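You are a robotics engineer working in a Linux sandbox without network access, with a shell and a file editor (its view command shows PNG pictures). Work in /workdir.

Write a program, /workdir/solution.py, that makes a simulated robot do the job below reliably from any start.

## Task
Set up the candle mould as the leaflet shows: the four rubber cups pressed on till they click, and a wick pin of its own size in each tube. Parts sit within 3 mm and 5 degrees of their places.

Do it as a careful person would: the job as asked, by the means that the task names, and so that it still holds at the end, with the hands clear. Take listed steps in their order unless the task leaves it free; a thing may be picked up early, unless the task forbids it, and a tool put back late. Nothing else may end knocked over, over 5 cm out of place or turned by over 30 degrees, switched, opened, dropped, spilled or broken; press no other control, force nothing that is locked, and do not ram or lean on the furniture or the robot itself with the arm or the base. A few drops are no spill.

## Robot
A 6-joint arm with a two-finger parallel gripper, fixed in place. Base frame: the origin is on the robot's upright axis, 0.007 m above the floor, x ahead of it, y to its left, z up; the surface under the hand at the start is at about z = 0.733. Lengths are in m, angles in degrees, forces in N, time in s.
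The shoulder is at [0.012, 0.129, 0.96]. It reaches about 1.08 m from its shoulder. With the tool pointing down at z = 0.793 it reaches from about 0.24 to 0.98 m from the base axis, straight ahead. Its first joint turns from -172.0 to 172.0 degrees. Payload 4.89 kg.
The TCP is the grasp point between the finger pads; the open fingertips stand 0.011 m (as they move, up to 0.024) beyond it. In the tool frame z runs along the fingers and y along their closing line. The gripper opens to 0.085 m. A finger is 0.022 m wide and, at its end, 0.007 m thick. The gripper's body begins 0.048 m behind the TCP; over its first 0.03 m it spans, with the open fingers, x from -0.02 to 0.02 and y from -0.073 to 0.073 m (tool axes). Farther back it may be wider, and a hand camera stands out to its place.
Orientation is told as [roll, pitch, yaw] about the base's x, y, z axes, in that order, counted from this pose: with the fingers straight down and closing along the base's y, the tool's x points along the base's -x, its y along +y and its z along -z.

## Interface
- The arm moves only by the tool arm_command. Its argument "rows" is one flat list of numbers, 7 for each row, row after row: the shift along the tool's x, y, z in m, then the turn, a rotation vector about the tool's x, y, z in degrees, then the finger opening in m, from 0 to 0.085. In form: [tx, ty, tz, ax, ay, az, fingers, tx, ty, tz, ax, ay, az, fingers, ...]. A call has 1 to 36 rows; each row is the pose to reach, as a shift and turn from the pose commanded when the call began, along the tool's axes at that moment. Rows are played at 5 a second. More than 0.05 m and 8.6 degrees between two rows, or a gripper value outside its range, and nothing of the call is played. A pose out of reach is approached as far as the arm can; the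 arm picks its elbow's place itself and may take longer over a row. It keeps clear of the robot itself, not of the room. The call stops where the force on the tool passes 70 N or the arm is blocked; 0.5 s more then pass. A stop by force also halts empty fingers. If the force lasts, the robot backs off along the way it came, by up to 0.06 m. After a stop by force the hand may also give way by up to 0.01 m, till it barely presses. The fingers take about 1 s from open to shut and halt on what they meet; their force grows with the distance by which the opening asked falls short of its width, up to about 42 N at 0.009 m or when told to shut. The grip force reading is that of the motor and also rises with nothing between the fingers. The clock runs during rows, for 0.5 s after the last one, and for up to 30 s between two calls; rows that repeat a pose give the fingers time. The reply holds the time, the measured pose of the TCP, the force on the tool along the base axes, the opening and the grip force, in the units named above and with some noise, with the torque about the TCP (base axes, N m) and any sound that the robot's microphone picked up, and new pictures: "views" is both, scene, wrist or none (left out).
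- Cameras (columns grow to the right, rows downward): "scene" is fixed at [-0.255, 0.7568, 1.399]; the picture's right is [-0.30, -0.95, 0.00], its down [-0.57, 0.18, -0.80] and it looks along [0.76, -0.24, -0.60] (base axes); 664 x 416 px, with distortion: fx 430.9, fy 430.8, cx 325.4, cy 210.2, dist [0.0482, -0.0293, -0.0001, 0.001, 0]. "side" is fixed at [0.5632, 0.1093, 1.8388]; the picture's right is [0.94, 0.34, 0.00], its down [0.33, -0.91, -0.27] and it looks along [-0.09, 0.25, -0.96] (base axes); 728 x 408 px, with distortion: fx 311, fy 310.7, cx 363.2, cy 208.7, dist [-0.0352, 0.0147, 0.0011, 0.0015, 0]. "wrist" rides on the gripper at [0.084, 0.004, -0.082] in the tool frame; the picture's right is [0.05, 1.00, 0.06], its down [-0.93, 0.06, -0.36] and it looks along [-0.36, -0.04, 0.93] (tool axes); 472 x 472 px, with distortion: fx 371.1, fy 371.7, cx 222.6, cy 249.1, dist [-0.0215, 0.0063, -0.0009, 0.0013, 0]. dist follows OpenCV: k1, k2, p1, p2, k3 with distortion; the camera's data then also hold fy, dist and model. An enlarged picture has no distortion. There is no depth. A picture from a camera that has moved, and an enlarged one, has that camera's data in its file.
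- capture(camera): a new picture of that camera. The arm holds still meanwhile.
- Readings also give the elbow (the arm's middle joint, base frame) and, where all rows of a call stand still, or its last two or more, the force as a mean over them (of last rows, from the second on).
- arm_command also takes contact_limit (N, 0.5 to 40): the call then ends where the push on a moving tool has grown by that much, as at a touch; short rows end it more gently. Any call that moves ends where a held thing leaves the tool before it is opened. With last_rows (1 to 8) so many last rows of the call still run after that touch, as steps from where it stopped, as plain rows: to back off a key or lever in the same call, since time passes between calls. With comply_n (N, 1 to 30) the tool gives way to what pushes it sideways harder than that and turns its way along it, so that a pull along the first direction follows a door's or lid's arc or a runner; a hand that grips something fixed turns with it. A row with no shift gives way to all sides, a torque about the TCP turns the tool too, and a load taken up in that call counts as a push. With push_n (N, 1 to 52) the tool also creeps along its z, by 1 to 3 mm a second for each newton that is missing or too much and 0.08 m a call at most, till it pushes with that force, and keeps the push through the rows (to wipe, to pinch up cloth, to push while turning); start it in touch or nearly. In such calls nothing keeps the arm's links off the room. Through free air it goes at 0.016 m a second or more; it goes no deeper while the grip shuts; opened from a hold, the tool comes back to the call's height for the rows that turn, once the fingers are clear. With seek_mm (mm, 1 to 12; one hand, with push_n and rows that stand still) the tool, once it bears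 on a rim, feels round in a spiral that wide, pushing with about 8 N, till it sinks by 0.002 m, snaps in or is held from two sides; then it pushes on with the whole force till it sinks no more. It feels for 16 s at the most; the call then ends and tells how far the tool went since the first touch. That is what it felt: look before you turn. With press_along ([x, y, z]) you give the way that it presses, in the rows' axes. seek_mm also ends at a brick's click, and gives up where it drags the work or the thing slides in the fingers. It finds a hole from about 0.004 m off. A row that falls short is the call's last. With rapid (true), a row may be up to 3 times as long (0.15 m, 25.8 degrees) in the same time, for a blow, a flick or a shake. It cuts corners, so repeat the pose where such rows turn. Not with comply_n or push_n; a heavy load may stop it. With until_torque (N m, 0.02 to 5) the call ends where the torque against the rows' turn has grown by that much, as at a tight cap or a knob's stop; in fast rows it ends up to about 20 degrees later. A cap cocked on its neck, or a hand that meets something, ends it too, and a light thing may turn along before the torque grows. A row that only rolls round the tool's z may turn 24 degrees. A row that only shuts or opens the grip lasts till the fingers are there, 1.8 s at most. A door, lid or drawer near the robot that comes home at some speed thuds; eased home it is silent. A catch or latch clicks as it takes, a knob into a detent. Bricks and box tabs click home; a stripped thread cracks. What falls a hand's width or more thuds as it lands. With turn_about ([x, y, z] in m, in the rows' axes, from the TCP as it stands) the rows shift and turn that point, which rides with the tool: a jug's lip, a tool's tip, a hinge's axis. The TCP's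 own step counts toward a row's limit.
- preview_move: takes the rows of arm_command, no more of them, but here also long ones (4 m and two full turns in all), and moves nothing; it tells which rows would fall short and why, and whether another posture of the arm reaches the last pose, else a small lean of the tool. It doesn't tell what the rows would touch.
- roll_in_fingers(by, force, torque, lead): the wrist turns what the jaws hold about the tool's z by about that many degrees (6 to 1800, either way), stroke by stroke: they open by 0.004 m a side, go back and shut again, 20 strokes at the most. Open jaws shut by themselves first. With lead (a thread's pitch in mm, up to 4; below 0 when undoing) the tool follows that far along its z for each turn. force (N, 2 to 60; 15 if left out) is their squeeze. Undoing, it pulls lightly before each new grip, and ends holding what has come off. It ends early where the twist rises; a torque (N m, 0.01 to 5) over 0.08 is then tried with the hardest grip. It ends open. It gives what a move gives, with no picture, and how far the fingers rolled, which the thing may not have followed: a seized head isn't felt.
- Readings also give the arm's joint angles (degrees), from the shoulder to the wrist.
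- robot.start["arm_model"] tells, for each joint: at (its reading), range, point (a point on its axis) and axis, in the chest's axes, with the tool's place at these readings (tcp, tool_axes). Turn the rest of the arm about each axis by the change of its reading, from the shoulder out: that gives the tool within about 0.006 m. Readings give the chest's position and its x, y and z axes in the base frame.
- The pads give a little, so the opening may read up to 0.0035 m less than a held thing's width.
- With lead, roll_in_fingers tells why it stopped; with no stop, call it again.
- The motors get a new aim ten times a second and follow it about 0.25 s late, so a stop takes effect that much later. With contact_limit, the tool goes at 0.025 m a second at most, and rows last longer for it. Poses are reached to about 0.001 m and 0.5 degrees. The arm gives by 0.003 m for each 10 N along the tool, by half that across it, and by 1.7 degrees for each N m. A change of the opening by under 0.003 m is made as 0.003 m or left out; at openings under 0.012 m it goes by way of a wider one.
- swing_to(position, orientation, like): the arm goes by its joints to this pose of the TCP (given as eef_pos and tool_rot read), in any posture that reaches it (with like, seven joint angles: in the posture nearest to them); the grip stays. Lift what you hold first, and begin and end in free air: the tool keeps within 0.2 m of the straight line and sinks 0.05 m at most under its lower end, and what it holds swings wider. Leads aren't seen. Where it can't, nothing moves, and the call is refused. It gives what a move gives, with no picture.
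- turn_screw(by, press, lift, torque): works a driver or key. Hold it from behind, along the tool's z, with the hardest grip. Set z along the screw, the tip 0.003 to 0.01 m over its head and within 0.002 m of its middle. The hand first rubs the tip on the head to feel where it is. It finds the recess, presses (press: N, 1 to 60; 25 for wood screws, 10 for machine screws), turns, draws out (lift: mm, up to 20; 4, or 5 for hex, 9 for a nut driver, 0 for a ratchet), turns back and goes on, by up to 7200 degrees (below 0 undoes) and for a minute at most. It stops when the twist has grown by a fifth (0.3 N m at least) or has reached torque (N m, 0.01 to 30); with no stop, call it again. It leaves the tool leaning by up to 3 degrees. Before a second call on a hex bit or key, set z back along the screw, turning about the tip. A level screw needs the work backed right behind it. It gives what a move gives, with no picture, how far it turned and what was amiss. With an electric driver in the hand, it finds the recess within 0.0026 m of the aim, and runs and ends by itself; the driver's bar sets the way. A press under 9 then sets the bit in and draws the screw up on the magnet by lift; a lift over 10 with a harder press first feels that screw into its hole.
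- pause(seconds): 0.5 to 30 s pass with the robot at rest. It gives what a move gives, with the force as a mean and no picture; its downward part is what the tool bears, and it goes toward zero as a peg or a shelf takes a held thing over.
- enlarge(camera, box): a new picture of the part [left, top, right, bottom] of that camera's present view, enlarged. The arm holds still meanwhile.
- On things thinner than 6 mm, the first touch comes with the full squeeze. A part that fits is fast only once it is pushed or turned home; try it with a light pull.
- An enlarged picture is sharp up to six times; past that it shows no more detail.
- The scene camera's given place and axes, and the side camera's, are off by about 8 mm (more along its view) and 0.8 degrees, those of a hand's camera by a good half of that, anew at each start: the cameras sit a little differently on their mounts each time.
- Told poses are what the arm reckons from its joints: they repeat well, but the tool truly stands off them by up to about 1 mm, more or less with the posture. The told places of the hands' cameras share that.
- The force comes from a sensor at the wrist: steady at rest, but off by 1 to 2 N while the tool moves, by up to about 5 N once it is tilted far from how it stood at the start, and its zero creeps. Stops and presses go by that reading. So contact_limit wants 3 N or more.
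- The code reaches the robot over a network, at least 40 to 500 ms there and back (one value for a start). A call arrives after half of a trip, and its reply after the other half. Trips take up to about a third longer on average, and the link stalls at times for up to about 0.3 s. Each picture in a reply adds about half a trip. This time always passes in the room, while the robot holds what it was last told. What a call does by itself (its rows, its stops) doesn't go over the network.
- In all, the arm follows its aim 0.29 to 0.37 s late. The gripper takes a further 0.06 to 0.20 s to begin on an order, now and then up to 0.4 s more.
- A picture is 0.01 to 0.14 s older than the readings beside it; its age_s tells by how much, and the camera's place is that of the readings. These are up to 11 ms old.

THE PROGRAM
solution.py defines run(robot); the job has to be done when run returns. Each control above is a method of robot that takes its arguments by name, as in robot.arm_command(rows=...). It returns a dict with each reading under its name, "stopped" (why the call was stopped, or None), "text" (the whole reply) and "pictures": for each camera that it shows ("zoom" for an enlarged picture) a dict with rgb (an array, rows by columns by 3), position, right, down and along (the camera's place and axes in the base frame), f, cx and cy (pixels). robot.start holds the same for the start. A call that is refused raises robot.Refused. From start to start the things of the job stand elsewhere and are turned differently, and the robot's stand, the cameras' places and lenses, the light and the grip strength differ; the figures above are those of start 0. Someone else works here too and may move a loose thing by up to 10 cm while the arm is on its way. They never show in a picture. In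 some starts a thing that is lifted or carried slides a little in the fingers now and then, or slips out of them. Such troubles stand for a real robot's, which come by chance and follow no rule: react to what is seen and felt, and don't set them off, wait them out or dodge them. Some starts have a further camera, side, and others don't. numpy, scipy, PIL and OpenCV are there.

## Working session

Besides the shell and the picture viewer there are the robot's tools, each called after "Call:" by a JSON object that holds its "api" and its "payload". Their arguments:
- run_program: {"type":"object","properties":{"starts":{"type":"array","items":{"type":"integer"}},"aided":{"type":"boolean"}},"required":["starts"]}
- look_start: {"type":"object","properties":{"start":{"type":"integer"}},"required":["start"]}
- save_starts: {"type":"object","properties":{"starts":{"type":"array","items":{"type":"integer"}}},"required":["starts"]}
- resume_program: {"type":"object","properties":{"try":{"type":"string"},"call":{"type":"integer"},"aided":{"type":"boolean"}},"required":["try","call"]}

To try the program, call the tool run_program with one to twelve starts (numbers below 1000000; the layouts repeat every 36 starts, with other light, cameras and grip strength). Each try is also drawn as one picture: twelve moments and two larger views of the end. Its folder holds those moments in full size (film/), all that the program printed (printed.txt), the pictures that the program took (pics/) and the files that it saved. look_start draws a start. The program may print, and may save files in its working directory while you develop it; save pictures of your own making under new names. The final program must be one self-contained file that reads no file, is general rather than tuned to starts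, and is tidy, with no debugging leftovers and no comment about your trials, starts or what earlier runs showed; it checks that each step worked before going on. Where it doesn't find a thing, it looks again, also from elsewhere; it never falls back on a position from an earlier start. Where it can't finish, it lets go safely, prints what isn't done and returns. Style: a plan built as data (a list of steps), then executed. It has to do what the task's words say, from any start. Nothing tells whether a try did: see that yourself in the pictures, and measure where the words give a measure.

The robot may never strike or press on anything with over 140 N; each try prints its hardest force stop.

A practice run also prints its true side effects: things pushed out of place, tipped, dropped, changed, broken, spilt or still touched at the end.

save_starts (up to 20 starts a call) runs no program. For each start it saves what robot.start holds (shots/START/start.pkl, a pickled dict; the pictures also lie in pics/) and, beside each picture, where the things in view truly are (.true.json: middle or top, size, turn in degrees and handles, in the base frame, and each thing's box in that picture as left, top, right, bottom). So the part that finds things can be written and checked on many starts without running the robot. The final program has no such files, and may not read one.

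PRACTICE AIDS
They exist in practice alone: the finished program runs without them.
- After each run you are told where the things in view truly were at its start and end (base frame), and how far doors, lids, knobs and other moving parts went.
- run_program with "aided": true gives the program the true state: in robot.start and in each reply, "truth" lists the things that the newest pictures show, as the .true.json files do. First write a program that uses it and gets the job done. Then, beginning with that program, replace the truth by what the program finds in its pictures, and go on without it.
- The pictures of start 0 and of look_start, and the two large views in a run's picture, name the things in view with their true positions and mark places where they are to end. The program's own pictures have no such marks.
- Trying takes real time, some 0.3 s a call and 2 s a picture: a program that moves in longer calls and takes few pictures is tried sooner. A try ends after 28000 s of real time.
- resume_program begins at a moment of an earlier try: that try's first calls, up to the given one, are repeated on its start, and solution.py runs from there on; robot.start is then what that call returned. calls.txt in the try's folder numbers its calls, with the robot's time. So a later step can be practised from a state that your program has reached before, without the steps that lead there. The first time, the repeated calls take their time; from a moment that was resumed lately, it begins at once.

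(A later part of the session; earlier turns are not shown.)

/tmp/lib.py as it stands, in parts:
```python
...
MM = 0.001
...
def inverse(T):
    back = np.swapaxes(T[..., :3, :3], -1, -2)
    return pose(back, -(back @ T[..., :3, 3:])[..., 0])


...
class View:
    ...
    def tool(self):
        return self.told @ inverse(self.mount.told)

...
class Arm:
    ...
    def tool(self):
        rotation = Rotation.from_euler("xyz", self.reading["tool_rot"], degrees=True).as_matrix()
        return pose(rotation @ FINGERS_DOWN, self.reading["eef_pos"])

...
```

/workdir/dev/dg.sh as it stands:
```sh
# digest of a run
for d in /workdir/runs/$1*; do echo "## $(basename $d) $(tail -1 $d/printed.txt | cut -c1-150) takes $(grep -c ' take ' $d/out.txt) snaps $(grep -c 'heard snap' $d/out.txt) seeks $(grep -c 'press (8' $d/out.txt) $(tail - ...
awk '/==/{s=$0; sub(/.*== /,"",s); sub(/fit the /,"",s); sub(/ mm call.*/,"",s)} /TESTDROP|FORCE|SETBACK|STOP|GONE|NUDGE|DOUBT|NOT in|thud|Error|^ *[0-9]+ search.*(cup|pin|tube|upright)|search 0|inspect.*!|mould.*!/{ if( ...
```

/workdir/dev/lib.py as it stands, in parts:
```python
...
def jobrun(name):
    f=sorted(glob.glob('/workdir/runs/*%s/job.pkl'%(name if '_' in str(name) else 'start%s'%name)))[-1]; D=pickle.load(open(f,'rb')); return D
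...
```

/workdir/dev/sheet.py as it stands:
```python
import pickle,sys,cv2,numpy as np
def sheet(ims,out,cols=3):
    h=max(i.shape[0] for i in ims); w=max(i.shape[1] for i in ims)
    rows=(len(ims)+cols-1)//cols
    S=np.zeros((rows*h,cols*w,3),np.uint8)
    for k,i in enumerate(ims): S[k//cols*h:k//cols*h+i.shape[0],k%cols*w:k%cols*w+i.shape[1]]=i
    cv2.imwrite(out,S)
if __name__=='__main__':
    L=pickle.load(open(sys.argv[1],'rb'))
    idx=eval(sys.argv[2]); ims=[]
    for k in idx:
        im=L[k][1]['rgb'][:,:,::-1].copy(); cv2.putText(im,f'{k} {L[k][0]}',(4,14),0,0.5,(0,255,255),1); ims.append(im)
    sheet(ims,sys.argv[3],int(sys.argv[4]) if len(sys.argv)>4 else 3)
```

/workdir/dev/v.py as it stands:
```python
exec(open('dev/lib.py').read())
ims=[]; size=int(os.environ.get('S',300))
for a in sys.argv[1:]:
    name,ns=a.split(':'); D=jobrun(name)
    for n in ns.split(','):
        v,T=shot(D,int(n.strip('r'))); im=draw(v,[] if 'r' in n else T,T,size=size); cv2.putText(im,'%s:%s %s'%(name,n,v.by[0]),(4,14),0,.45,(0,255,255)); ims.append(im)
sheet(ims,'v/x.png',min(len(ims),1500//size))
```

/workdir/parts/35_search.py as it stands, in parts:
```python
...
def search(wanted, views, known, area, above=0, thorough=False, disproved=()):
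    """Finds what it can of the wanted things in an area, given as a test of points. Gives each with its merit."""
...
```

```bash
cd /workdir; rm -f runs/*/pics/*; bash dev/dg.sh 041 20
```

```text
## 041_start113 Stopped, as the stout pin didn't come with the hand. Not done: fit the stout pin at +29 mm; fit the slim pin at -81 mm; fit the slim pin at +81 mm; ch takes 22 snaps 4 seeks 1 1101 END fmax 4.1 cpu 138 mem 650
  -- upright at -122
 351   STOP row 6: the held thing left the tool
 357 SETBACK the upright didn't come with the hand  call 217
  -- stout tube at -29
 500   STOP row 8: the held thing left the tool
 507 SETBACK the stout tube didn't come with the hand  call 317
  -- stout pin at +29
 816   heard thud
 816   STOP row 10: the held thing left the tool
 818 SETBACK the stout pin didn't get to its place  call 481
 818   heard thud, thud
 832 search 0/1 3s v129-131
 869 search 0/1 20s v132-146
 906 search 1/1 4s v147-150 stout pin[0.378 1.118 0.746]/85:0.19
 924 inspect stout pin[0.378 1.121 0.744]/85 [0.1 2.4 -2.1] v151:0.09/179! 
 924 search 1/1 4s v147-150 stout pin[0.304 1.045 0.748]/88:0.16
 933 inspect stout pin[0.306 1.046 0.744]/82 [1.9 1.3 -4.2] v153:0.08/185! 
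 933 search 1/1 4s v147-150 stout pin[0.324 1.109 0.747]/85:0.16
 949 inspect stout pin[0.323 1.111 0.744]/85 [-1.5 2.4 -3.2] v155:0.08/178! 
 971 search 1/1 5s v157-160 stout pin[0.889 0.248 0.768]/0:0.22
## 041_start114 The candle mould is set up. takes 18 snaps 4 seeks 4 1045 END fmax 4.5 cpu 101 mem 631
  -- cup at -81
 152 inspect cup[0.673 0.425 0.76]/0 [-2.1 -1.7 -3.4] v19:0.33/81! 
 168 search 1/1 2s v21-23 cup[0.668 0.424 0.768]/25:1.41
 179   NOT in place cup -81 [2.7 5.9 3.9][-22.3 11 0.7]  
## 041_start115 The candle mould is set up. takes 19 snaps 4 seeks 3  969 END fmax 2.7 cpu 94 mem 575
  -- slim tube at +81
 664   STOP row 12: the held thing left the tool
## 041_start116 The candle mould is set up. takes 17 snaps 4 seeks 0  963 END fmax 5.3 cpu 113 mem 595
```

```bash
cd /workdir && awk '/fit the stout pin at \+29/,/END/' runs/041_start113/out.txt | cut -c1-140; S=375 python dev/v.py "041_start113:127,128,129,161,162,163,164,165"
```

```text
 798 == fit the stout pin at +29 mm call 469
 805 inspect stout pin[0.965 0.137 0.743]/68 [-0.1 0 -1.1] v124:0.80/176 v125:0.81/176 
 805 take cost 4.6 hold 0 tilt 12>60 open +32 call 473
 811   lower short 0.2 
 816   held [0.1 0] -0.3 w-0.1/20N v126:0.85/178 v127:0.89/144 
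 816   heard thud
 816   STOP row 10: the held thing left the tool
 818   held [0 0] 0.0 w-4.1/0N  
 818 SETBACK the stout pin didn't get to its place  call 481
 818   heard thud, thud
 832 search 0/1 3s v129-131
 869 search 0/1 20s v132-146
 906 search 1/1 4s v147-150 stout pin[0.378 1.118 0.746]/85:0.19
 924 inspect stout pin[0.378 1.121 0.744]/85 [0.1 2.4 -2.1] v151:0.09/179! 
 924 search 1/1 4s v147-150 stout pin[0.304 1.045 0.748]/88:0.16
 933 inspect stout pin[0.306 1.046 0.744]/82 [1.9 1.3 -4.2] v153:0.08/185! 
 933 search 1/1 4s v147-150 stout pin[0.324 1.109 0.747]/85:0.16
 949 inspect stout pin[0.323 1.111 0.744]/85 [-1.5 2.4 -3.2] v155:0.08/178! 
 971 search 1/1 5s v157-160 stout pin[0.889 0.248 0.768]/0:0.22
 983 inspect stout pin[0.889 0.248 0.767]/0 [0.4 0 -0.7] v161:0.66/109 v162:0.61/109 
 989 inspect stout pin[0.889 0.248 0.768]/0 [-0.3 0.1 0.2] v163:0.72/100 v164:0.55/100 
 989 take cost 0.5 hold 0 tilt 0>0 open +14 call 637
 997   lower short -0.0 
1002   held [0 0] 0.0 w-5.7/0N v165:0.64/110 
1005 SETBACK the stout pin didn't come with the hand  call 645
1010 inspect stout pin[0.889 0.248 0.768]/0 [-0.1 0.3 0] v167:0.71/100 v168:0.56/100 
1010 take cost 0.5 hold 0 tilt 0>0 open +14 call 649
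1017   lower short -0.0 
1021   held [0 0] 0.0 w-4.1/0N v169:0.64/110 
1024 SETBACK the stout pin didn't come with the hand  call 657
1030 inspect stout pin[0.889 0.247 0.768]/0 [0.5 -0.7 0.4] v171:0.66/109 v172:0.63/111 
1030 take cost 0.5 hold 0 tilt 0>0 open +14 call 661
1041   lower short 0.6 
1045   held [0 0] 0.0 w-5.3/0N v173:0.63/109 
1048 SETBACK the stout pin didn't come with the hand  call 670
1054 inspect stout pin[0.889 0.248 0.767]/0 [-0.3 0.1 0] v175:0.69/101 v176:0.55/99 
1054 NUDGE stout pin[0.889 0.248 0.767]/0 call 674
1054 SETBACK the stout pin can't be taken where it lies  call 674
1060 inspect stout pin[0.889 0.247 0.768]/0 [0.2 -0.8 0.5] v177:0.65/109 v178:0.61/109 
1060 take cost 0.5 hold 0 tilt 0>0 open +14 call 678
1072   lower short 0.4 
1076   held [0 0] 0.0 w-4.8/0N v179:0.63/109 
1079 SETBACK the stout pin didn't come with the hand  call 687
1086 inspect stout pin[0.889 0.248 0.767]/0 [0.2 0.5 0] v181:0.70/101 v182:0.55/100 
1086 take cost 0.5 hold 0 tilt 0>0 open +22 call 691
1092   lower short 0.5 
1096   held [0 0] 0.0 w-4.6/0N v183:0.65/110 
1099 SETBACK the stout pin didn't come with the hand  call 699
1101 END fmax 4.1 cpu 138 mem 650
```

View /workdir/v/x.png

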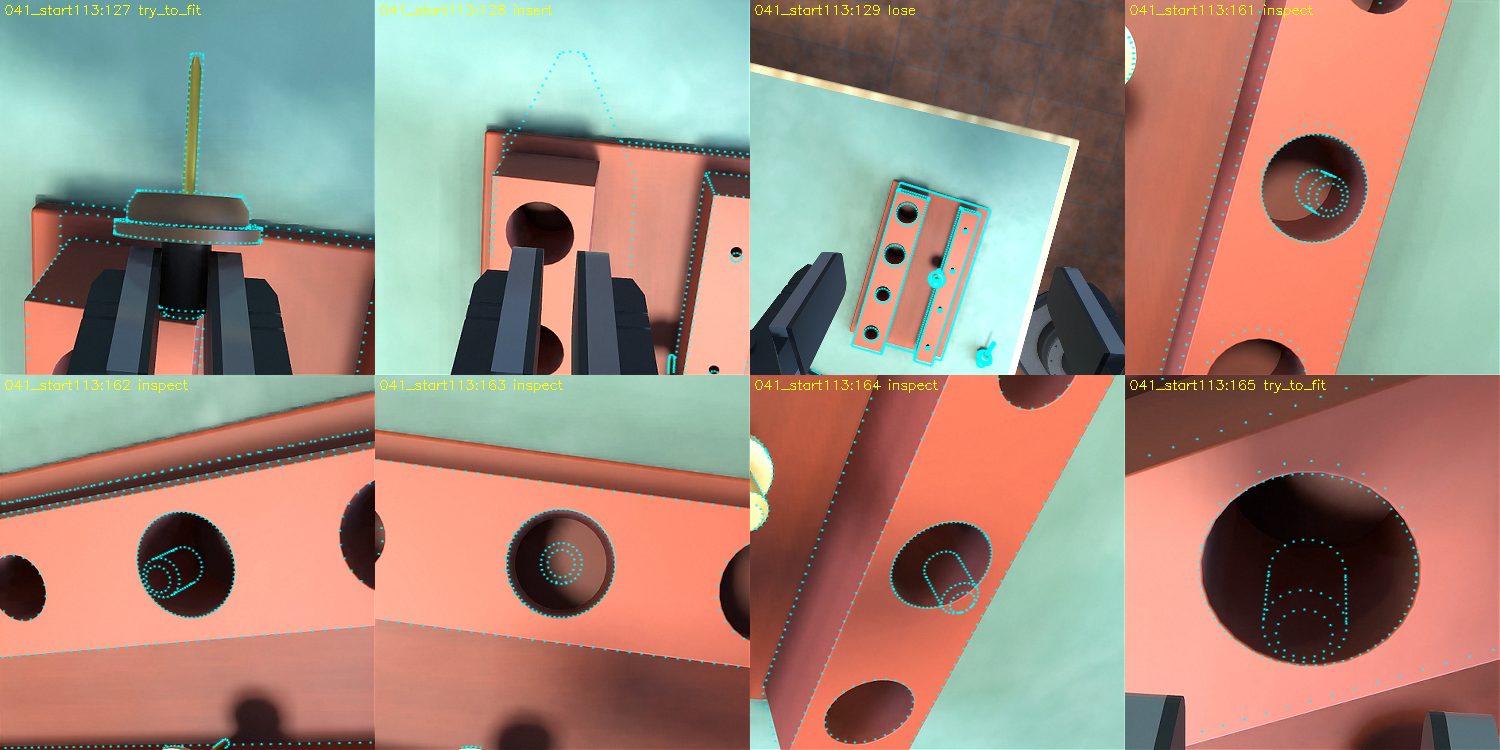

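View /workdir/runs/041_start113/film.png

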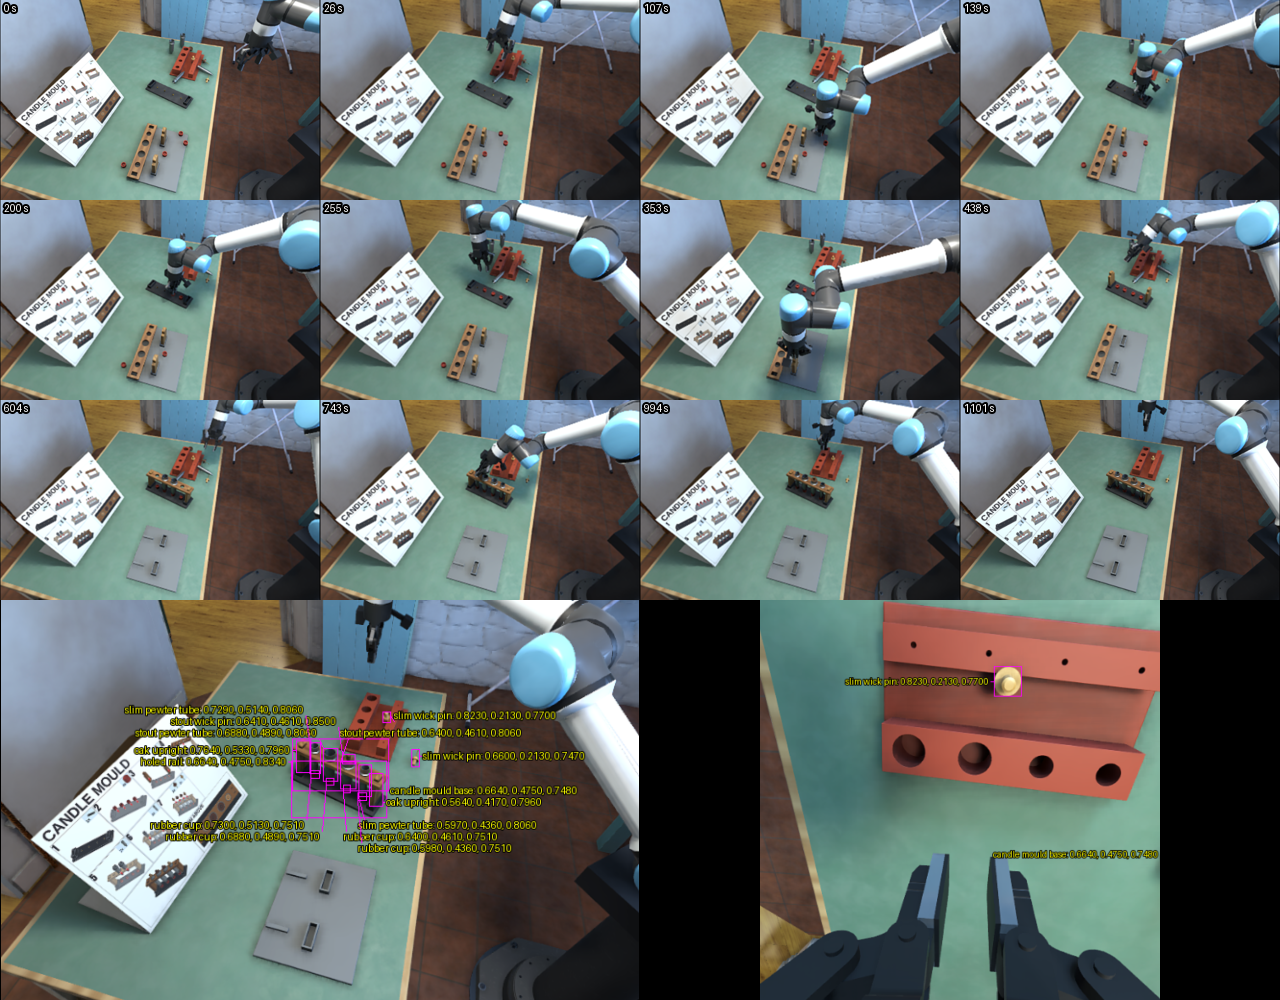

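```bash
cd /workdir && cat > dev/t38.py <<'E'
exec(open('dev/lib.py').read())
import re
for f in sorted(glob.glob('runs/0[1234]*/out.txt')):
    L=open(f).read().split('\n'); D=None
    for i,l in enumerate(L):
        m=re.search(r"SETBACK the (.*) (didn't get to its place|has slipped).*call (\d+)",l)
        if not m or any('TESTDROP' in x for x in L[max(0,i-8):i]): continue
        try: D=D or jobrun(f.split('/')[1])
        except Exception: continue
        sh=[d for d in D['shots'] if d['state'] and d['state']['calls']<=int(m[3])][-1]; st=sh['state']; tool=sh['told']@inverse(st['told'])
        nxt=[re.search(r'inspect %s\[(.*?)\]/(\d+)'%m[1],x) for x in L[i:] if '!' not in x]; nxt=[x for x in nxt if x]
        p=np.array(nxt[0][1].split(),float) if nxt else np.full(3,np.nan)
        print(f[5:17],m[1],m[2][:6],'height %.0f'%((tool[2,3]-st['kit'][1])/MM),'edge %.0f'%(cv2.pointPolygonTest(st['tabletop'],tuple(tool[:2,3]),True)/MM),'went %.0f'%(np.linalg.norm(p[:2]-tool[:2,3])/MM),'thud' if any('thud' in x for x in L[i-4:i+3]) else '')
E
python dev/t38.py; grep -c "didn't come with" runs/0[234]*/out.txt | grep -v ":0" | tr '\n' ' '
```

```text
runs/021_start62/out.txt:2 runs/028_start85/out.txt:2 runs/029_start85/out.txt:1 runs/031_start94/out.txt:1 runs/033_start99/out.txt:1 runs/035_start130/out.txt:1 runs/037_start104/out.txt:2 runs/041_start113/out.txt:7 Traceback (most recent call last):
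  File "/workdir/dev/t38.py", line 12, in <module>
    p=np.array(nxt[0][1].split(),float) if nxt else np.full(3,np.nan)
      ~~~~~~~~^^^^^^^^^^^^^^^^^^^^^^^^^
ValueError: could not convert string to float: '0.701,'
```

```bash
cd /workdir && wc -l parts/*.py && ls runs | tail -20 && cat parts/50_room.py
```

```text
   198 parts/10_geometry.py
   197 parts/20_kit.py
   253 parts/30_views.py
   389 parts/35_search.py
   175 parts/40_arm.py
    68 parts/50_room.py
   237 parts/60_grasps.py
   288 parts/70_bench.py
   456 parts/80_job.py
  2261 total
034_start130
035_start130
036_start108
036_start109
036_start110
036_start111
037_start102
037_start103
037_start104
037_start108
038_start104
039_start104
040_start105
040_start106
040_start107
040_start112
041_start113
041_start114
041_start115
041_start116
# ---------------------------------------------------------------- room to move

class Room:
    """The free space over the table, for a hand that is to stay well away from some things."""

    def __init__(self, things, kinematics):
        self.things, self.kinematics, self.level = things, kinematics, things[0].kit.level
        self.exact = Relief(things, self.level, 0)
        self.near = Relief(things, self.level, 0.01, cell=0.003)
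        self.far = Relief(things, self.level, 0.065, cell=0.01)

    def body_gap(self, poses, thinning=1):
        """How far the gripper's body, the camera, the wrist and the forearm stay above everything."""
        housings = self.kinematics.solve(poses)[2]
        arm = (housings[..., 2] - 0.07 - self.far.under(housings)).min(-1)
        return np.minimum(arm, self.near.clearance(poses, hand_body()[::thinning]))

    def gap(self, poses, openings, load=np.zeros((0, 3))):
        points = np.vstack([*(hand_shape(round(opening, 3)).skin[::3] for opening in openings), load[::2]])
        return np.minimum(self.body_gap(poses), self.near.clearance(poses, points))

    def route(self, start, goal, openings, load):
        """Rows that rise, cross over as low as is safe, and come down to the goal; with a load, slowly."""
        routes = []
        for height in min(start[2, 3], goal[2, 3]) + np.arange(0, 0.32, 0.02):
            a, b = (shifted(T, Z * max(0, height - T[2, 3])) for T in (start, goal))
            legs = straight(start, a, 0.03), self.kinematics.sweep(a, b), straight(b, goal, 0.03)
            wanted = np.concatenate([[start], *legs])
            marks = self.kinematics.drawn_in(wanted)
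            plumb = np.any([np.linalg.norm(marks[:, :2] - T[:2], axis=(1, 2)) <= 0.003 for T in (start, goal)], axis=0)
            between = [straight(marks[k], marks[k + 1], 0.015) for k in np.flatnonzero(~plumb[:-1] | ~plumb[1:])]
            gap = self.gap(np.concatenate(between), openings, load).min() if between else 1
            routes.append((min(gap, 0.015), -height, marks))
            if gap > 0.015:
                break
        marks = max(routes, key=lambda route: route[:2])[2]
        steps = [(p, q) for p, q in zip([start, *marks[1:]], marks[1:]) if row_count(p, q) > 1e-6]
        return [T for p, q in steps for T in straight(p, q, 0.016 if len(load) else 0.048)]

    def vantage(self, arm, points, distance, earlier, ignore, best_side):
        """A tool pose from which the points are well in sight, and from another side than in earlier views."""
        target = (points.min(0) + points.max(0)) / 2
        sides = np.vstack([Z, *(turn(Z, np.arange(0, 360, 30)) @ turn(Y, tilt) @ Z for tilt in (15, 28, 42, 55))])
        bodies = [(thing.shape, thing.pose) for thing in self.things if thing is not ignore]
        probes = points[::len(points) // 40 + 1]
        costs = np.array([3 - 3 * in_sight(probes, target + distance * side, bodies).mean() for side in sides])
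        costs += (angle_between(sides, best_side) / (50 if best_side is Z else 20)) ** 2
        for view in earlier:
            costs += 3 * np.exp(-(angle_between(sides, view.camera[:3, 3] - target) / 28) ** 2)
        above_fingers = turn(Z, np.arange(0, 360, 20)) @ turn(X, -6)
        axes = np.array([frame(-side) for side in sides])[:, None] @ above_fingers
        ranges = distance * np.array([1, 1.25, 1.6, 2.1])
        cameras = pose(axes, (target + np.multiply.outer(ranges, sides))[:, :, None])
        poses = cameras @ inverse(arm.mount.true)
        angles, stretch, _ = self.kinematics.solve(poses)
        costs = costs[:, None] + 2.5 * np.log(ranges)[:, None, None] + 20 * np.maximum(stretch - 0.96, 0)
        costs += np.sum(np.abs(angles - self.kinematics.solve(arm.tool)[0]), axis=-1) / 400
        for view in earlier:
            costs += 0.6 * np.exp(-((angles[..., 2] - self.kinematics.solve(view.tool)[0][2]) / 50) ** 2)
        usable = self.kinematics.reaches(poses)
        poses = poses[usable][np.argsort(costs[usable])]
        for batch in np.array_split(poses, len(poses) // 60 + 1):
            clear = batch[self.gap(batch, spaced(arm.opening, OPEN, 0.04)) > 0.02]
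            if len(clear):
                return clear[0]
        return None
```

```bash
cd /workdir && cat parts/80_job.py
```

```text
# ---------------------------------------------------------------- the job

class Seat(NamedTuple):
    """Where a part belongs: its kind and its place (mm) along the base."""
    kind: str
    x: float

    @property
    def family(self):
        return self.kind.split()[-1]


class Manner(NamedTuple):
    """How a family of parts is handled.

    height (mm) and yaw: its pose on the base. entry: from how far above it is fitted. squeeze: how much
    less than its width the fingers are asked for. rests: the tilts at which it may be put down, best first.
    """
    height: float
    yaw: float
    entry: float
    squeeze: float
    rests: tuple


MANNERS = {
    "cup": Manner(12, 0, 0.026, 0.008, (0, 90, 180)),
    "upright": Manner(11.7, 90, 0.034, 0.009, (0, 90)),
    "rail": Manner(101.7, 0, 0.032, 0.009, (0,)),
    "stout tube": Manner(21.7, 0, 0.102, 0.005, (86.4,)),
    "slim tube": Manner(21.7, 0, 0.102, 0.005, (86.4,)),
    "stout pin": Manner(93.7, 0, 0.05, 0.005, (68.8, 124)),
    "slim pin": Manner(93.7, 0, 0.05, 0.005, (75.3, 110)),
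}
# What a family goes onto or into, the height (mm) at which that guides it, and how far below that it ends.
GUIDES = {"rail": ("upright", 105, 15.5), "tube": ("rail", 12, 91.5), "pin": ("tube", 112, 40)}
ATTEMPTS, LIKE_SETBACKS = 24, 4
REGRASP_COST = 4


def slides():
    """How a part may have turned, and slid across and down, between the pads; the least first."""
    ways = np.array(list(product(range(-28, 29, 7), range(-15, 16, 5), range(-6, 25, 6))))
    sizes = np.linalg.norm(ways / (30, 18, 27), axis=1)
    return np.array([pose(turn(Y, angle), (x * MM, 0, z * MM))
                     for angle, x, z in ways[np.argsort(sizes)[:np.sum(sizes < 1)]]])


class Job:
    """The steps that the plan is made of."""

    def __init__(self, robot):
        self.arm = Arm(robot)
        self.bench = Bench(self.arm)
        self.troubles = Setback, robot.Refused
        self.fitted, self.pressed, self.failed_picks = {}, None, []
        self.move = self.taken_from = None

    # Planning

    def seat_pose(self, seat):
        """The pose of a part in its seat, by the base alone."""
        base, manner = self.bench.mould[0], MANNERS[seat.kind]
        return pose(base.pose[:3, :3] @ turn(Z, manner.yaw), base.point(seat.x, 0, manner.height))

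    def guides(self, seat):
        """The fitted parts that a part goes onto or into."""
        family = GUIDES[seat.family][0] if seat.family in GUIDES else None
        return [part for other, part in self.fitted.items()
                if other.family == family and (family != "tube" or other.x == seat.x)]

    def aim(self, seat):
        """The pose that a part is to get, by the parts that guide it."""
        T, guides = self.seat_pose(seat), self.guides(seat)
        if guides:
            _, mouth, depth = GUIDES[seat.family]
            mouths = [guide.point(seat.x * guide.large, 0, mouth) for guide in guides]
            T[:3, 3] = np.mean(mouths, axis=0) - Z * depth * guides[0].shape.mm
            if seat.family == "rail":
                T[:3, :3] = frame(Z, mouths[1] - mouths[0])
        return T

    def off_seat(self, part, seat):
        return np.linalg.norm(part.middle[:2] - self.aim(seat)[:2, 3])

    def loose(self, kind):
        return [thing for thing in self.bench.others(*self.bench.mould) if thing.kind == kind]

    def plan_fitting(self, part, seat, others):
        """A way to take a part straight to its seat."""
        return plan_move(part, [self.aim(seat)], MANNERS[part.kind].entry, others, self.arm.kinematics,
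                         self.failed_picks, fitting=True)

    def plan_aside(self, part, seat, others, spots, rests):
        """A way to put a part down on one of the spots, with the cost of getting it from there to its seat."""
        best, good_enough = Move(np.inf), 2 * REGRASP_COST
        for (rank, tilt), spot in product(enumerate(rests), spots):
            goals = resting_poses(part, spot, tilt)
            while goals and best.cost > good_enough + 1.5 * rank * REGRASP_COST:
                move = plan_move(part, goals, APPROACH, others, self.arm.kinematics, self.failed_picks, fitting=False)
                if move.cost + (rank + 1) * REGRASP_COST + 2 >= best.cost:
                    break
                laid = part.at(move.goal)
                onward = self.plan_fitting(laid, seat, others).cost
                if onward == np.inf:
                    onward = self.plan_aside(laid, seat, others, [spot], rests[:rank]).cost
                best = min(best, move._replace(cost=move.cost + REGRASP_COST + onward), key=lambda move: move.cost)
                good_enough += best.cost < np.inf
                goals.pop(np.argmin([np.linalg.norm(nearest_spin(laid, goal) - laid.pose) for goal in goals]))
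        return best

    def plan_detour(self, part, seat, obstacles=()):
        """A way to put a part down in the open, where it can be taken better."""
        return self.plan_aside(part, seat, [*self.bench.others(part), *obstacles], self.bench.free_spots(part, 4),
                               MANNERS[part.kind].rests)

    # Handling

    def take(self, move, views):
        """Takes a part after a last look from above it, lifts it, and sees that it has come along."""
        arm, bench, part = self.arm, self.bench, move.thing
        arm.asked = move.opening
        self.failed_picks.append(part.pose @ move.grip)
        bench.go(shifted(part.pose @ move.grip, Z * APPROACH))
        close = arm.look_at(part.skin)
        settle(part, [*views, close], bench.things, 2)
        pick = part.pose @ move.grip
        if in_doubt(part, [close], bench.things):
            raise Setback(f"the {part.kind} is no longer where it was")
        arm.lower(pick, APPROACH)
        if arm.tool[2, 3] > pick[2, 3] + 1.5 * MM:
            arm.rise(APPROACH, 0.015)
            for other in bench.things:
                if other.kind in HOLDERS and other.distance([part.middle]) < 0.12:
                    bench.find_holder(other)
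            raise Setback(f"the fingers met something beside the {part.kind}")
        arm.set_fingers(move.width - MANNERS[part.kind].squeeze, wait=1)
        bench.held, bench.in_hand, self.move, self.taken_from = part, inverse(move.grip), move, part.pose
        bench.in_hand[:3, 3] += apply(inverse(arm.tool), pick[:3, 3]) * (1, 0, 1)
        if part.family == "tube" and angle_between(part.axis, Z) < 12:
            arm.rise(2 * APPROACH, 0.01, along=part.axis)
        else:
            arm.rise(APPROACH, 0.01)
        if not self.see_held(arm.look_at(self.held_part().skin)):
            if arm.gripping:
                arm.lower(pick, arm.tool[2, 3] - pick[2, 3])
            self.release()
            part.pose = pick @ inverse(move.grip)
            raise Setback(f"the {part.kind} didn't come with the hand")
        self.failed_picks = []

    def held_part(self):
        self.bench.held.pose = self.arm.tool @ self.bench.in_hand
        return self.bench.held

    def see_held(self, view):
        """Finds how the held part sits between the pads. Tells whether it is there."""
        part, tool = self.held_part(), self.arm.tool
        if not self.arm.gripping:
            return False
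        downhill = np.degrees(np.arctan2(-tool[2, 0], -tool[2, 2]))
        others, pads = self.bench.others(part), tool @ pose(turn(Y, downhill), Z * 0.016)
        guess, along_pads = part.at(part.pose), np.cross(tool[:3, 1], part.axis)
        if part.kind == "cup" and self.arm.opening < self.move.width - 2.5 * MM and np.linalg.norm(along_pads) > 0.5:
            guess = Thing("squeezed cup", pose(frame(part.axis, along_pads), part.pose[:3, 3]), part.kit)
        slid, slack = pads @ slides() @ inverse(pads) @ guess.pose, np.array([0.2, 0.1, 0.2, 0.06, 0.6, 0.06])
        fit([guess], [view], others, (2, 1.5, 1), slack, pads)
        best_fit(guess, slid, [view], others, (5, 2.5, 1.5, 1), 3 * slack, pads)
        if in_doubt(guess, [view], others):
            return False
        part.pose = nearest_spin(part, guess.pose)
        self.bench.in_hand = inverse(tool) @ part.pose
        return True

    def carry(self, goal):
        """Brings the held part to a pose in free air."""
        for _ in range(3):
            if self.bench.travel(goal @ inverse(self.bench.in_hand)):
                return
            if not self.see_held(self.arm.look_at(self.held_part().skin)):
                break
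        raise Setback(f"the {self.bench.held.kind} didn't get to its place")

    def release(self):
        """Opens the fingers a little and draws them straight up."""
        self.held_part()
        self.arm.set_fingers(self.move.width + self.move.hold.release * MM)
        self.bench.held = None
        self.arm.rise(APPROACH, 0.015)

    def lay_down(self, goal):
        self.carry(shifted(goal, Z * APPROACH))
        if not self.see_held(self.arm.look_at(self.held_part().skin)):
            raise Setback(f"the {self.bench.held.kind} has slipped")
        self.arm.lower(shifted(goal, -Z * MM) @ inverse(self.bench.in_hand), APPROACH)
        self.release()

    def nudge(self, part):
        """Pushes a part a little way with the fingertips, so that it can be taken."""
        arm, stroke = self.arm, plan_nudge(part, self.bench.others(part), self.arm.kinematics)
        self.failed_picks = []
        if not stroke:
            raise Setback(f"the {part.kind} can't be taken where it lies")
        start, end = stroke
        arm.asked = SHUT
        self.bench.go(shifted(start, Z * APPROACH))
        if arm.lower(start, APPROACH):
            arm.play([*straight(start, end, 0.005), end], contact_limit=3)
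            arm.play([*straight(arm.tool, start, 0.015), start])
        arm.rise(APPROACH, 0.015)

    def insert(self, seat, goal):
        """Brings the held part over its seat, lines it up by eye and lowers it by feel."""
        arm, bench, entry = self.arm, self.bench, MANNERS[seat.kind].entry
        peek = -0.08 * goal[:3, 1] * np.sign(goal[:3, 1] @ goal[:3, 3]) * (seat.kind == "rail")
        for _ in range(3):
            self.carry(shifted(goal, Z * entry + peek))
            part, view = self.held_part(), arm.look_wide(sharp=True)
            if not self.see_held(view):
                raise Setback(f"the {part.kind} has slipped")
            if not bench.follow_mould([view], 5, goal[:3, 3]):
                self.let_go()
                bench.find_mould()
                raise Setback("the mould was moved")
            if seat.family == "pin" and in_doubt(self.guides(seat)[0], [view], bench.things):
                self.fit_anew(Seat(seat.kind.replace("pin", "tube"), seat.x))
                raise Setback("a tube was out of its seat")
            goal = nearest_spin(part, self.aim(seat))
            seated = goal @ inverse(bench.in_hand)
            if self.slide_home(seated, entry, 9 * MM if seat.kind == "cup" else 2.5 * MM):
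                return
            arm.rise(seated[2, 3] + entry - arm.tool[2, 3], 0.01)
        raise Setback(f"the {seat.kind} didn't go in")

    def slide_home(self, seated, height, tolerance):
        """Lowers the held part. Where it sticks, it is pushed lightly, and if that doesn't help, felt in."""
        arm = self.arm
        for _ in range(3):
            arm.lower(shifted(seated, -Z * 2 * MM), height + 2 * MM)
            stuck = height = arm.tool[2, 3] - seated[2, 3]
            for feeling in ({}, {"seek_mm": 3}):
                if height > max(tolerance, stuck - 3 * MM):
                    arm.press(8, **feeling)
                    seated[:2, 3], height = arm.tool[:2, 3], arm.tool[2, 3] - seated[2, 3]
            if not tolerance < height < stuck - 3 * MM:
                break
        return height <= tolerance

    def press_home(self, cup):
        """Presses a cup that stands on its stud with the fingertips, harder and harder till it clicks."""
        arm, R = self.arm, (self.move.goal @ self.move.grip)[:3, :3]
        arm.asked = 0.012
        tips = R @ (-np.clip(R[2, 0] * 0.12, -0.01, 0.01), 0, tip_reach(arm.asked))
        touch = pose(R, cup.point(0, 0, 9) - tips)
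        self.bench.go(shifted(touch, Z * 0.029))
        if arm.lower(touch, 0.029) and arm.force[2] < 2:
            raise Setback("the fingers missed the cup")
        for force in (14, 26, 38, 46, 52):
            arm.press(force)
            if arm.clicked:
                break
        self.pressed = cup
        arm.rise(APPROACH, 0.01)

    def in_place(self, part, seat):
        """Whether a part, as last seen, is in its seat, going by its guides or by the base.

        No part can sink below its seat, so it counts for less if one seems too low.
        """
        poses = (nearest_spin(part, T) for T in (self.aim(seat), self.seat_pose(seat)))
        wanted = min(map(part.at, poses), key=lambda there: np.linalg.norm(part.middle - there.middle))
        shift = part.middle - wanted.middle
        shift[2] = max(shift[2], shift[2] / 2)
        if part.kind == "cup":
            return np.linalg.norm(shift) < 3 * MM and (self.arm.clicked or shift[2] < 0.8 * MM)
        angle = np.linalg.norm(rotation_vector(wanted.pose[:3, :3].T @ part.pose[:3, :3]))
        return np.linalg.norm(shift) < 2.7 * MM and angle < 4

    def let_go(self):
        """Frees the hand without dropping anything."""
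        arm, bench = self.arm, self.bench
        if not bench.held:
            return
        part = self.held_part()
        arm.set_fingers(self.move.width - 0.009)
        if not arm.gripping:
            bench.held = None
            bench.lose(part)
            return
        spot = bench.free_spots(part, 1)[0]
        lying = part.at(pose(turn(Z, bearing(spot) - bearing(self.taken_from[:3, 3]))) @ self.taken_from)
        goal = shifted(lying.pose, spot - (*lying.middle[:2], lying.skin[:, 2].min()))
        goal = (self.taken_from if part.large else goal) @ inverse(bench.in_hand)
        bench.go(shifted(goal, Z * APPROACH))
        arm.lower(goal, APPROACH)
        self.release()

    # Attempts

    def persist(self, attempt, *arguments):
        """Repeats an attempt till it tells that the work is done."""
        setbacks = Counter()
        for _ in range(ATTEMPTS):
            try:
                self.let_go()
                if attempt(*arguments):
                    return
            except self.troubles as setback:
                setbacks[str(setback)] += 1
                if setbacks[str(setback)] > LIKE_SETBACKS:
                    raise DeadEnd(setback) from setback
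        raise DeadEnd("it took too many attempts")

    def try_to_fit(self, seat):
        """Looks at a part for the seat and does the next thing that it needs. Tells whether it sits there."""
        bench = self.bench
        if not self.loose(seat.kind):
            bench.look_everywhere()
            if not self.loose(seat.kind):
                raise Setback(f"no {seat.kind} was found")
        part = min(self.loose(seat.kind), key=lambda part: -1 if self.off_seat(part, seat) < 0.03
                   else self.plan_fitting(part, seat, bench.others(part)).cost)
        views = bench.inspect(part)
        if not views:
            bench.lose(part)
            return False
        if part.kind == "cup" and part is not self.pressed and self.off_seat(part, seat) < 2 * MM:
            self.press_home(part)
            part.pose = self.aim(seat)
            return False
        if self.in_place(part, seat):
            part.pose = nearest_spin(part.at(self.seat_pose(seat)), part.pose)
            self.fitted[seat] = part
            bench.mould.append(part)
            return True
        self.pressed, self.arm.clicked = None, False
        direct = self.plan_fitting(part, seat, bench.others(part))
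        aside = self.plan_detour(part, seat) if direct.cost > 1.5 * REGRASP_COST else direct
        if not (aside.thing or direct.thing) or len(self.failed_picks) > 2:
            self.nudge(part)
        elif aside.cost < direct.cost:
            self.take(aside, views)
            self.lay_down(aside.goal)
        else:
            self.take(direct, views)
            self.insert(seat, direct.goal)
            self.release()
            part.pose = nearest_spin(part, self.aim(seat))
        return False

    def hinders(self, part, seat):
        """Whether a part lies on or against the base, or so near that the frame would keep the hand from it."""
        base = self.bench.mould[0]
        gap = base.shape.distance(apply(inverse(base.pose), part.skin) * (1, 1, 0)).min()
        if not 0.004 < gap < 0.08:
            return gap < 0.08
        ahead = [Thing(later.kind, self.seat_pose(later), part.kit) for later in FRAME]
        if self.plan_fitting(part, seat, self.bench.others(part) + ahead).cost < 1.5 * REGRASP_COST:
            return False
        return self.plan_detour(part, seat, ahead).cost > self.plan_detour(part, seat).cost + 3

    def try_to_clear(self):
        """Moves one part away that is in the way of the frame. Tells whether there was none left to move."""
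        bench = self.bench
        seats = {seat.kind: seat for seat in FILLING if seat not in self.fitted}
        for part in [part for kind in seats for part in self.loose(kind)]:
            if self.hinders(part, seats[part.kind]):
                views = bench.inspect(part)
                if not views:
                    bench.lose(part)
                    return False
                move = self.plan_detour(part, seats[part.kind])
                if move.thing:
                    self.take(move, views)
                    self.lay_down(move.goal)
                    return False
        return True

    def fit_anew(self, seat):
        """Fits a part again that may have left its seat. A tube's pin is laid aside meanwhile."""
        riders = [other for other in self.fitted if seat.family == "tube" and self.guides(other) == [self.fitted[seat]]]
        for rider in riders:
            self.bench.mould.remove(self.fitted.pop(rider))
            self.clear_base()
        self.bench.mould.remove(self.fitted.pop(seat))
        for empty in (seat, *riders):
            self.fit_part(empty)

    def try_to_check(self):
        """Looks over the mould, and closely at what seems amiss. Tells whether nothing had to be fitted anew."""
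        bench, views = self.bench, self.bench.find_mould()
        for seat in FRAME + FILLING:
            part = self.fitted[seat]
            seen, others = part.at(part.pose), bench.others(part)
            settle(seen, views, others, 2)
            fine = self.in_place(seen, seat) and not in_doubt(seen, views, others)
            if not (fine or bench.inspect(part) and self.in_place(part, seat)):
                if seat in FRAME:
                    raise Setback(f"the {seat.kind} doesn't show in its place")
                self.fit_anew(seat)
                return False
        return True

    # The steps

    def survey(self):
        self.persist(self.bench.survey)

    def clear_base(self):
        self.persist(self.try_to_clear)

    def fit_part(self, seat):
        self.persist(self.try_to_fit, seat)

    def check_mould(self):
        self.persist(self.try_to_check)

    def give_up(self):
        """Puts down what the hand holds and draws it clear."""
        with suppress(DeadEnd):
            self.persist(lambda: True)
        with suppress(*self.troubles):
            self.arm.rise(0.08, 0.02)


# ---------------------------------------------------------------- the plan

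class Step(NamedTuple):
    title: str
    action: Callable
    arguments: tuple = ()


SIZES = {-29: "stout", 29: "stout", -81: "slim", 81: "slim"}
FRAME = [*(Seat("upright", x) for x in SOCKETS), Seat("rail", 0)]
FILLING = [Seat(f"{size} {family}", x) for family in ("tube", "pin") for x, size in SIZES.items()]
SEATS = [*(Seat("cup", x) for x in STUDS), *FRAME, *FILLING]
PLAN = [
    Step("find the base and the parts", Job.survey),
    Step("move parts away that lie on or against the base", Job.clear_base),
    *(Step(f"fit the {seat.kind} at {seat.x:+d} mm", Job.fit_part, (seat,)) for seat in SEATS),
    Step("check the finished mould", Job.check_mould),
]


def run(robot):
    """Carries out the plan, and tells what is left undone if a step fails for good."""
    job = Job(robot)
    for number, step in enumerate(PLAN):
        try:
            step.action(job, *step.arguments)
        except DeadEnd as trouble:
            job.give_up()
            print(f"Stopped, as {trouble}. Not done: {'; '.join(step.title for step in PLAN[number:])}.")
            return
    print("The candle mould is set up.")
```

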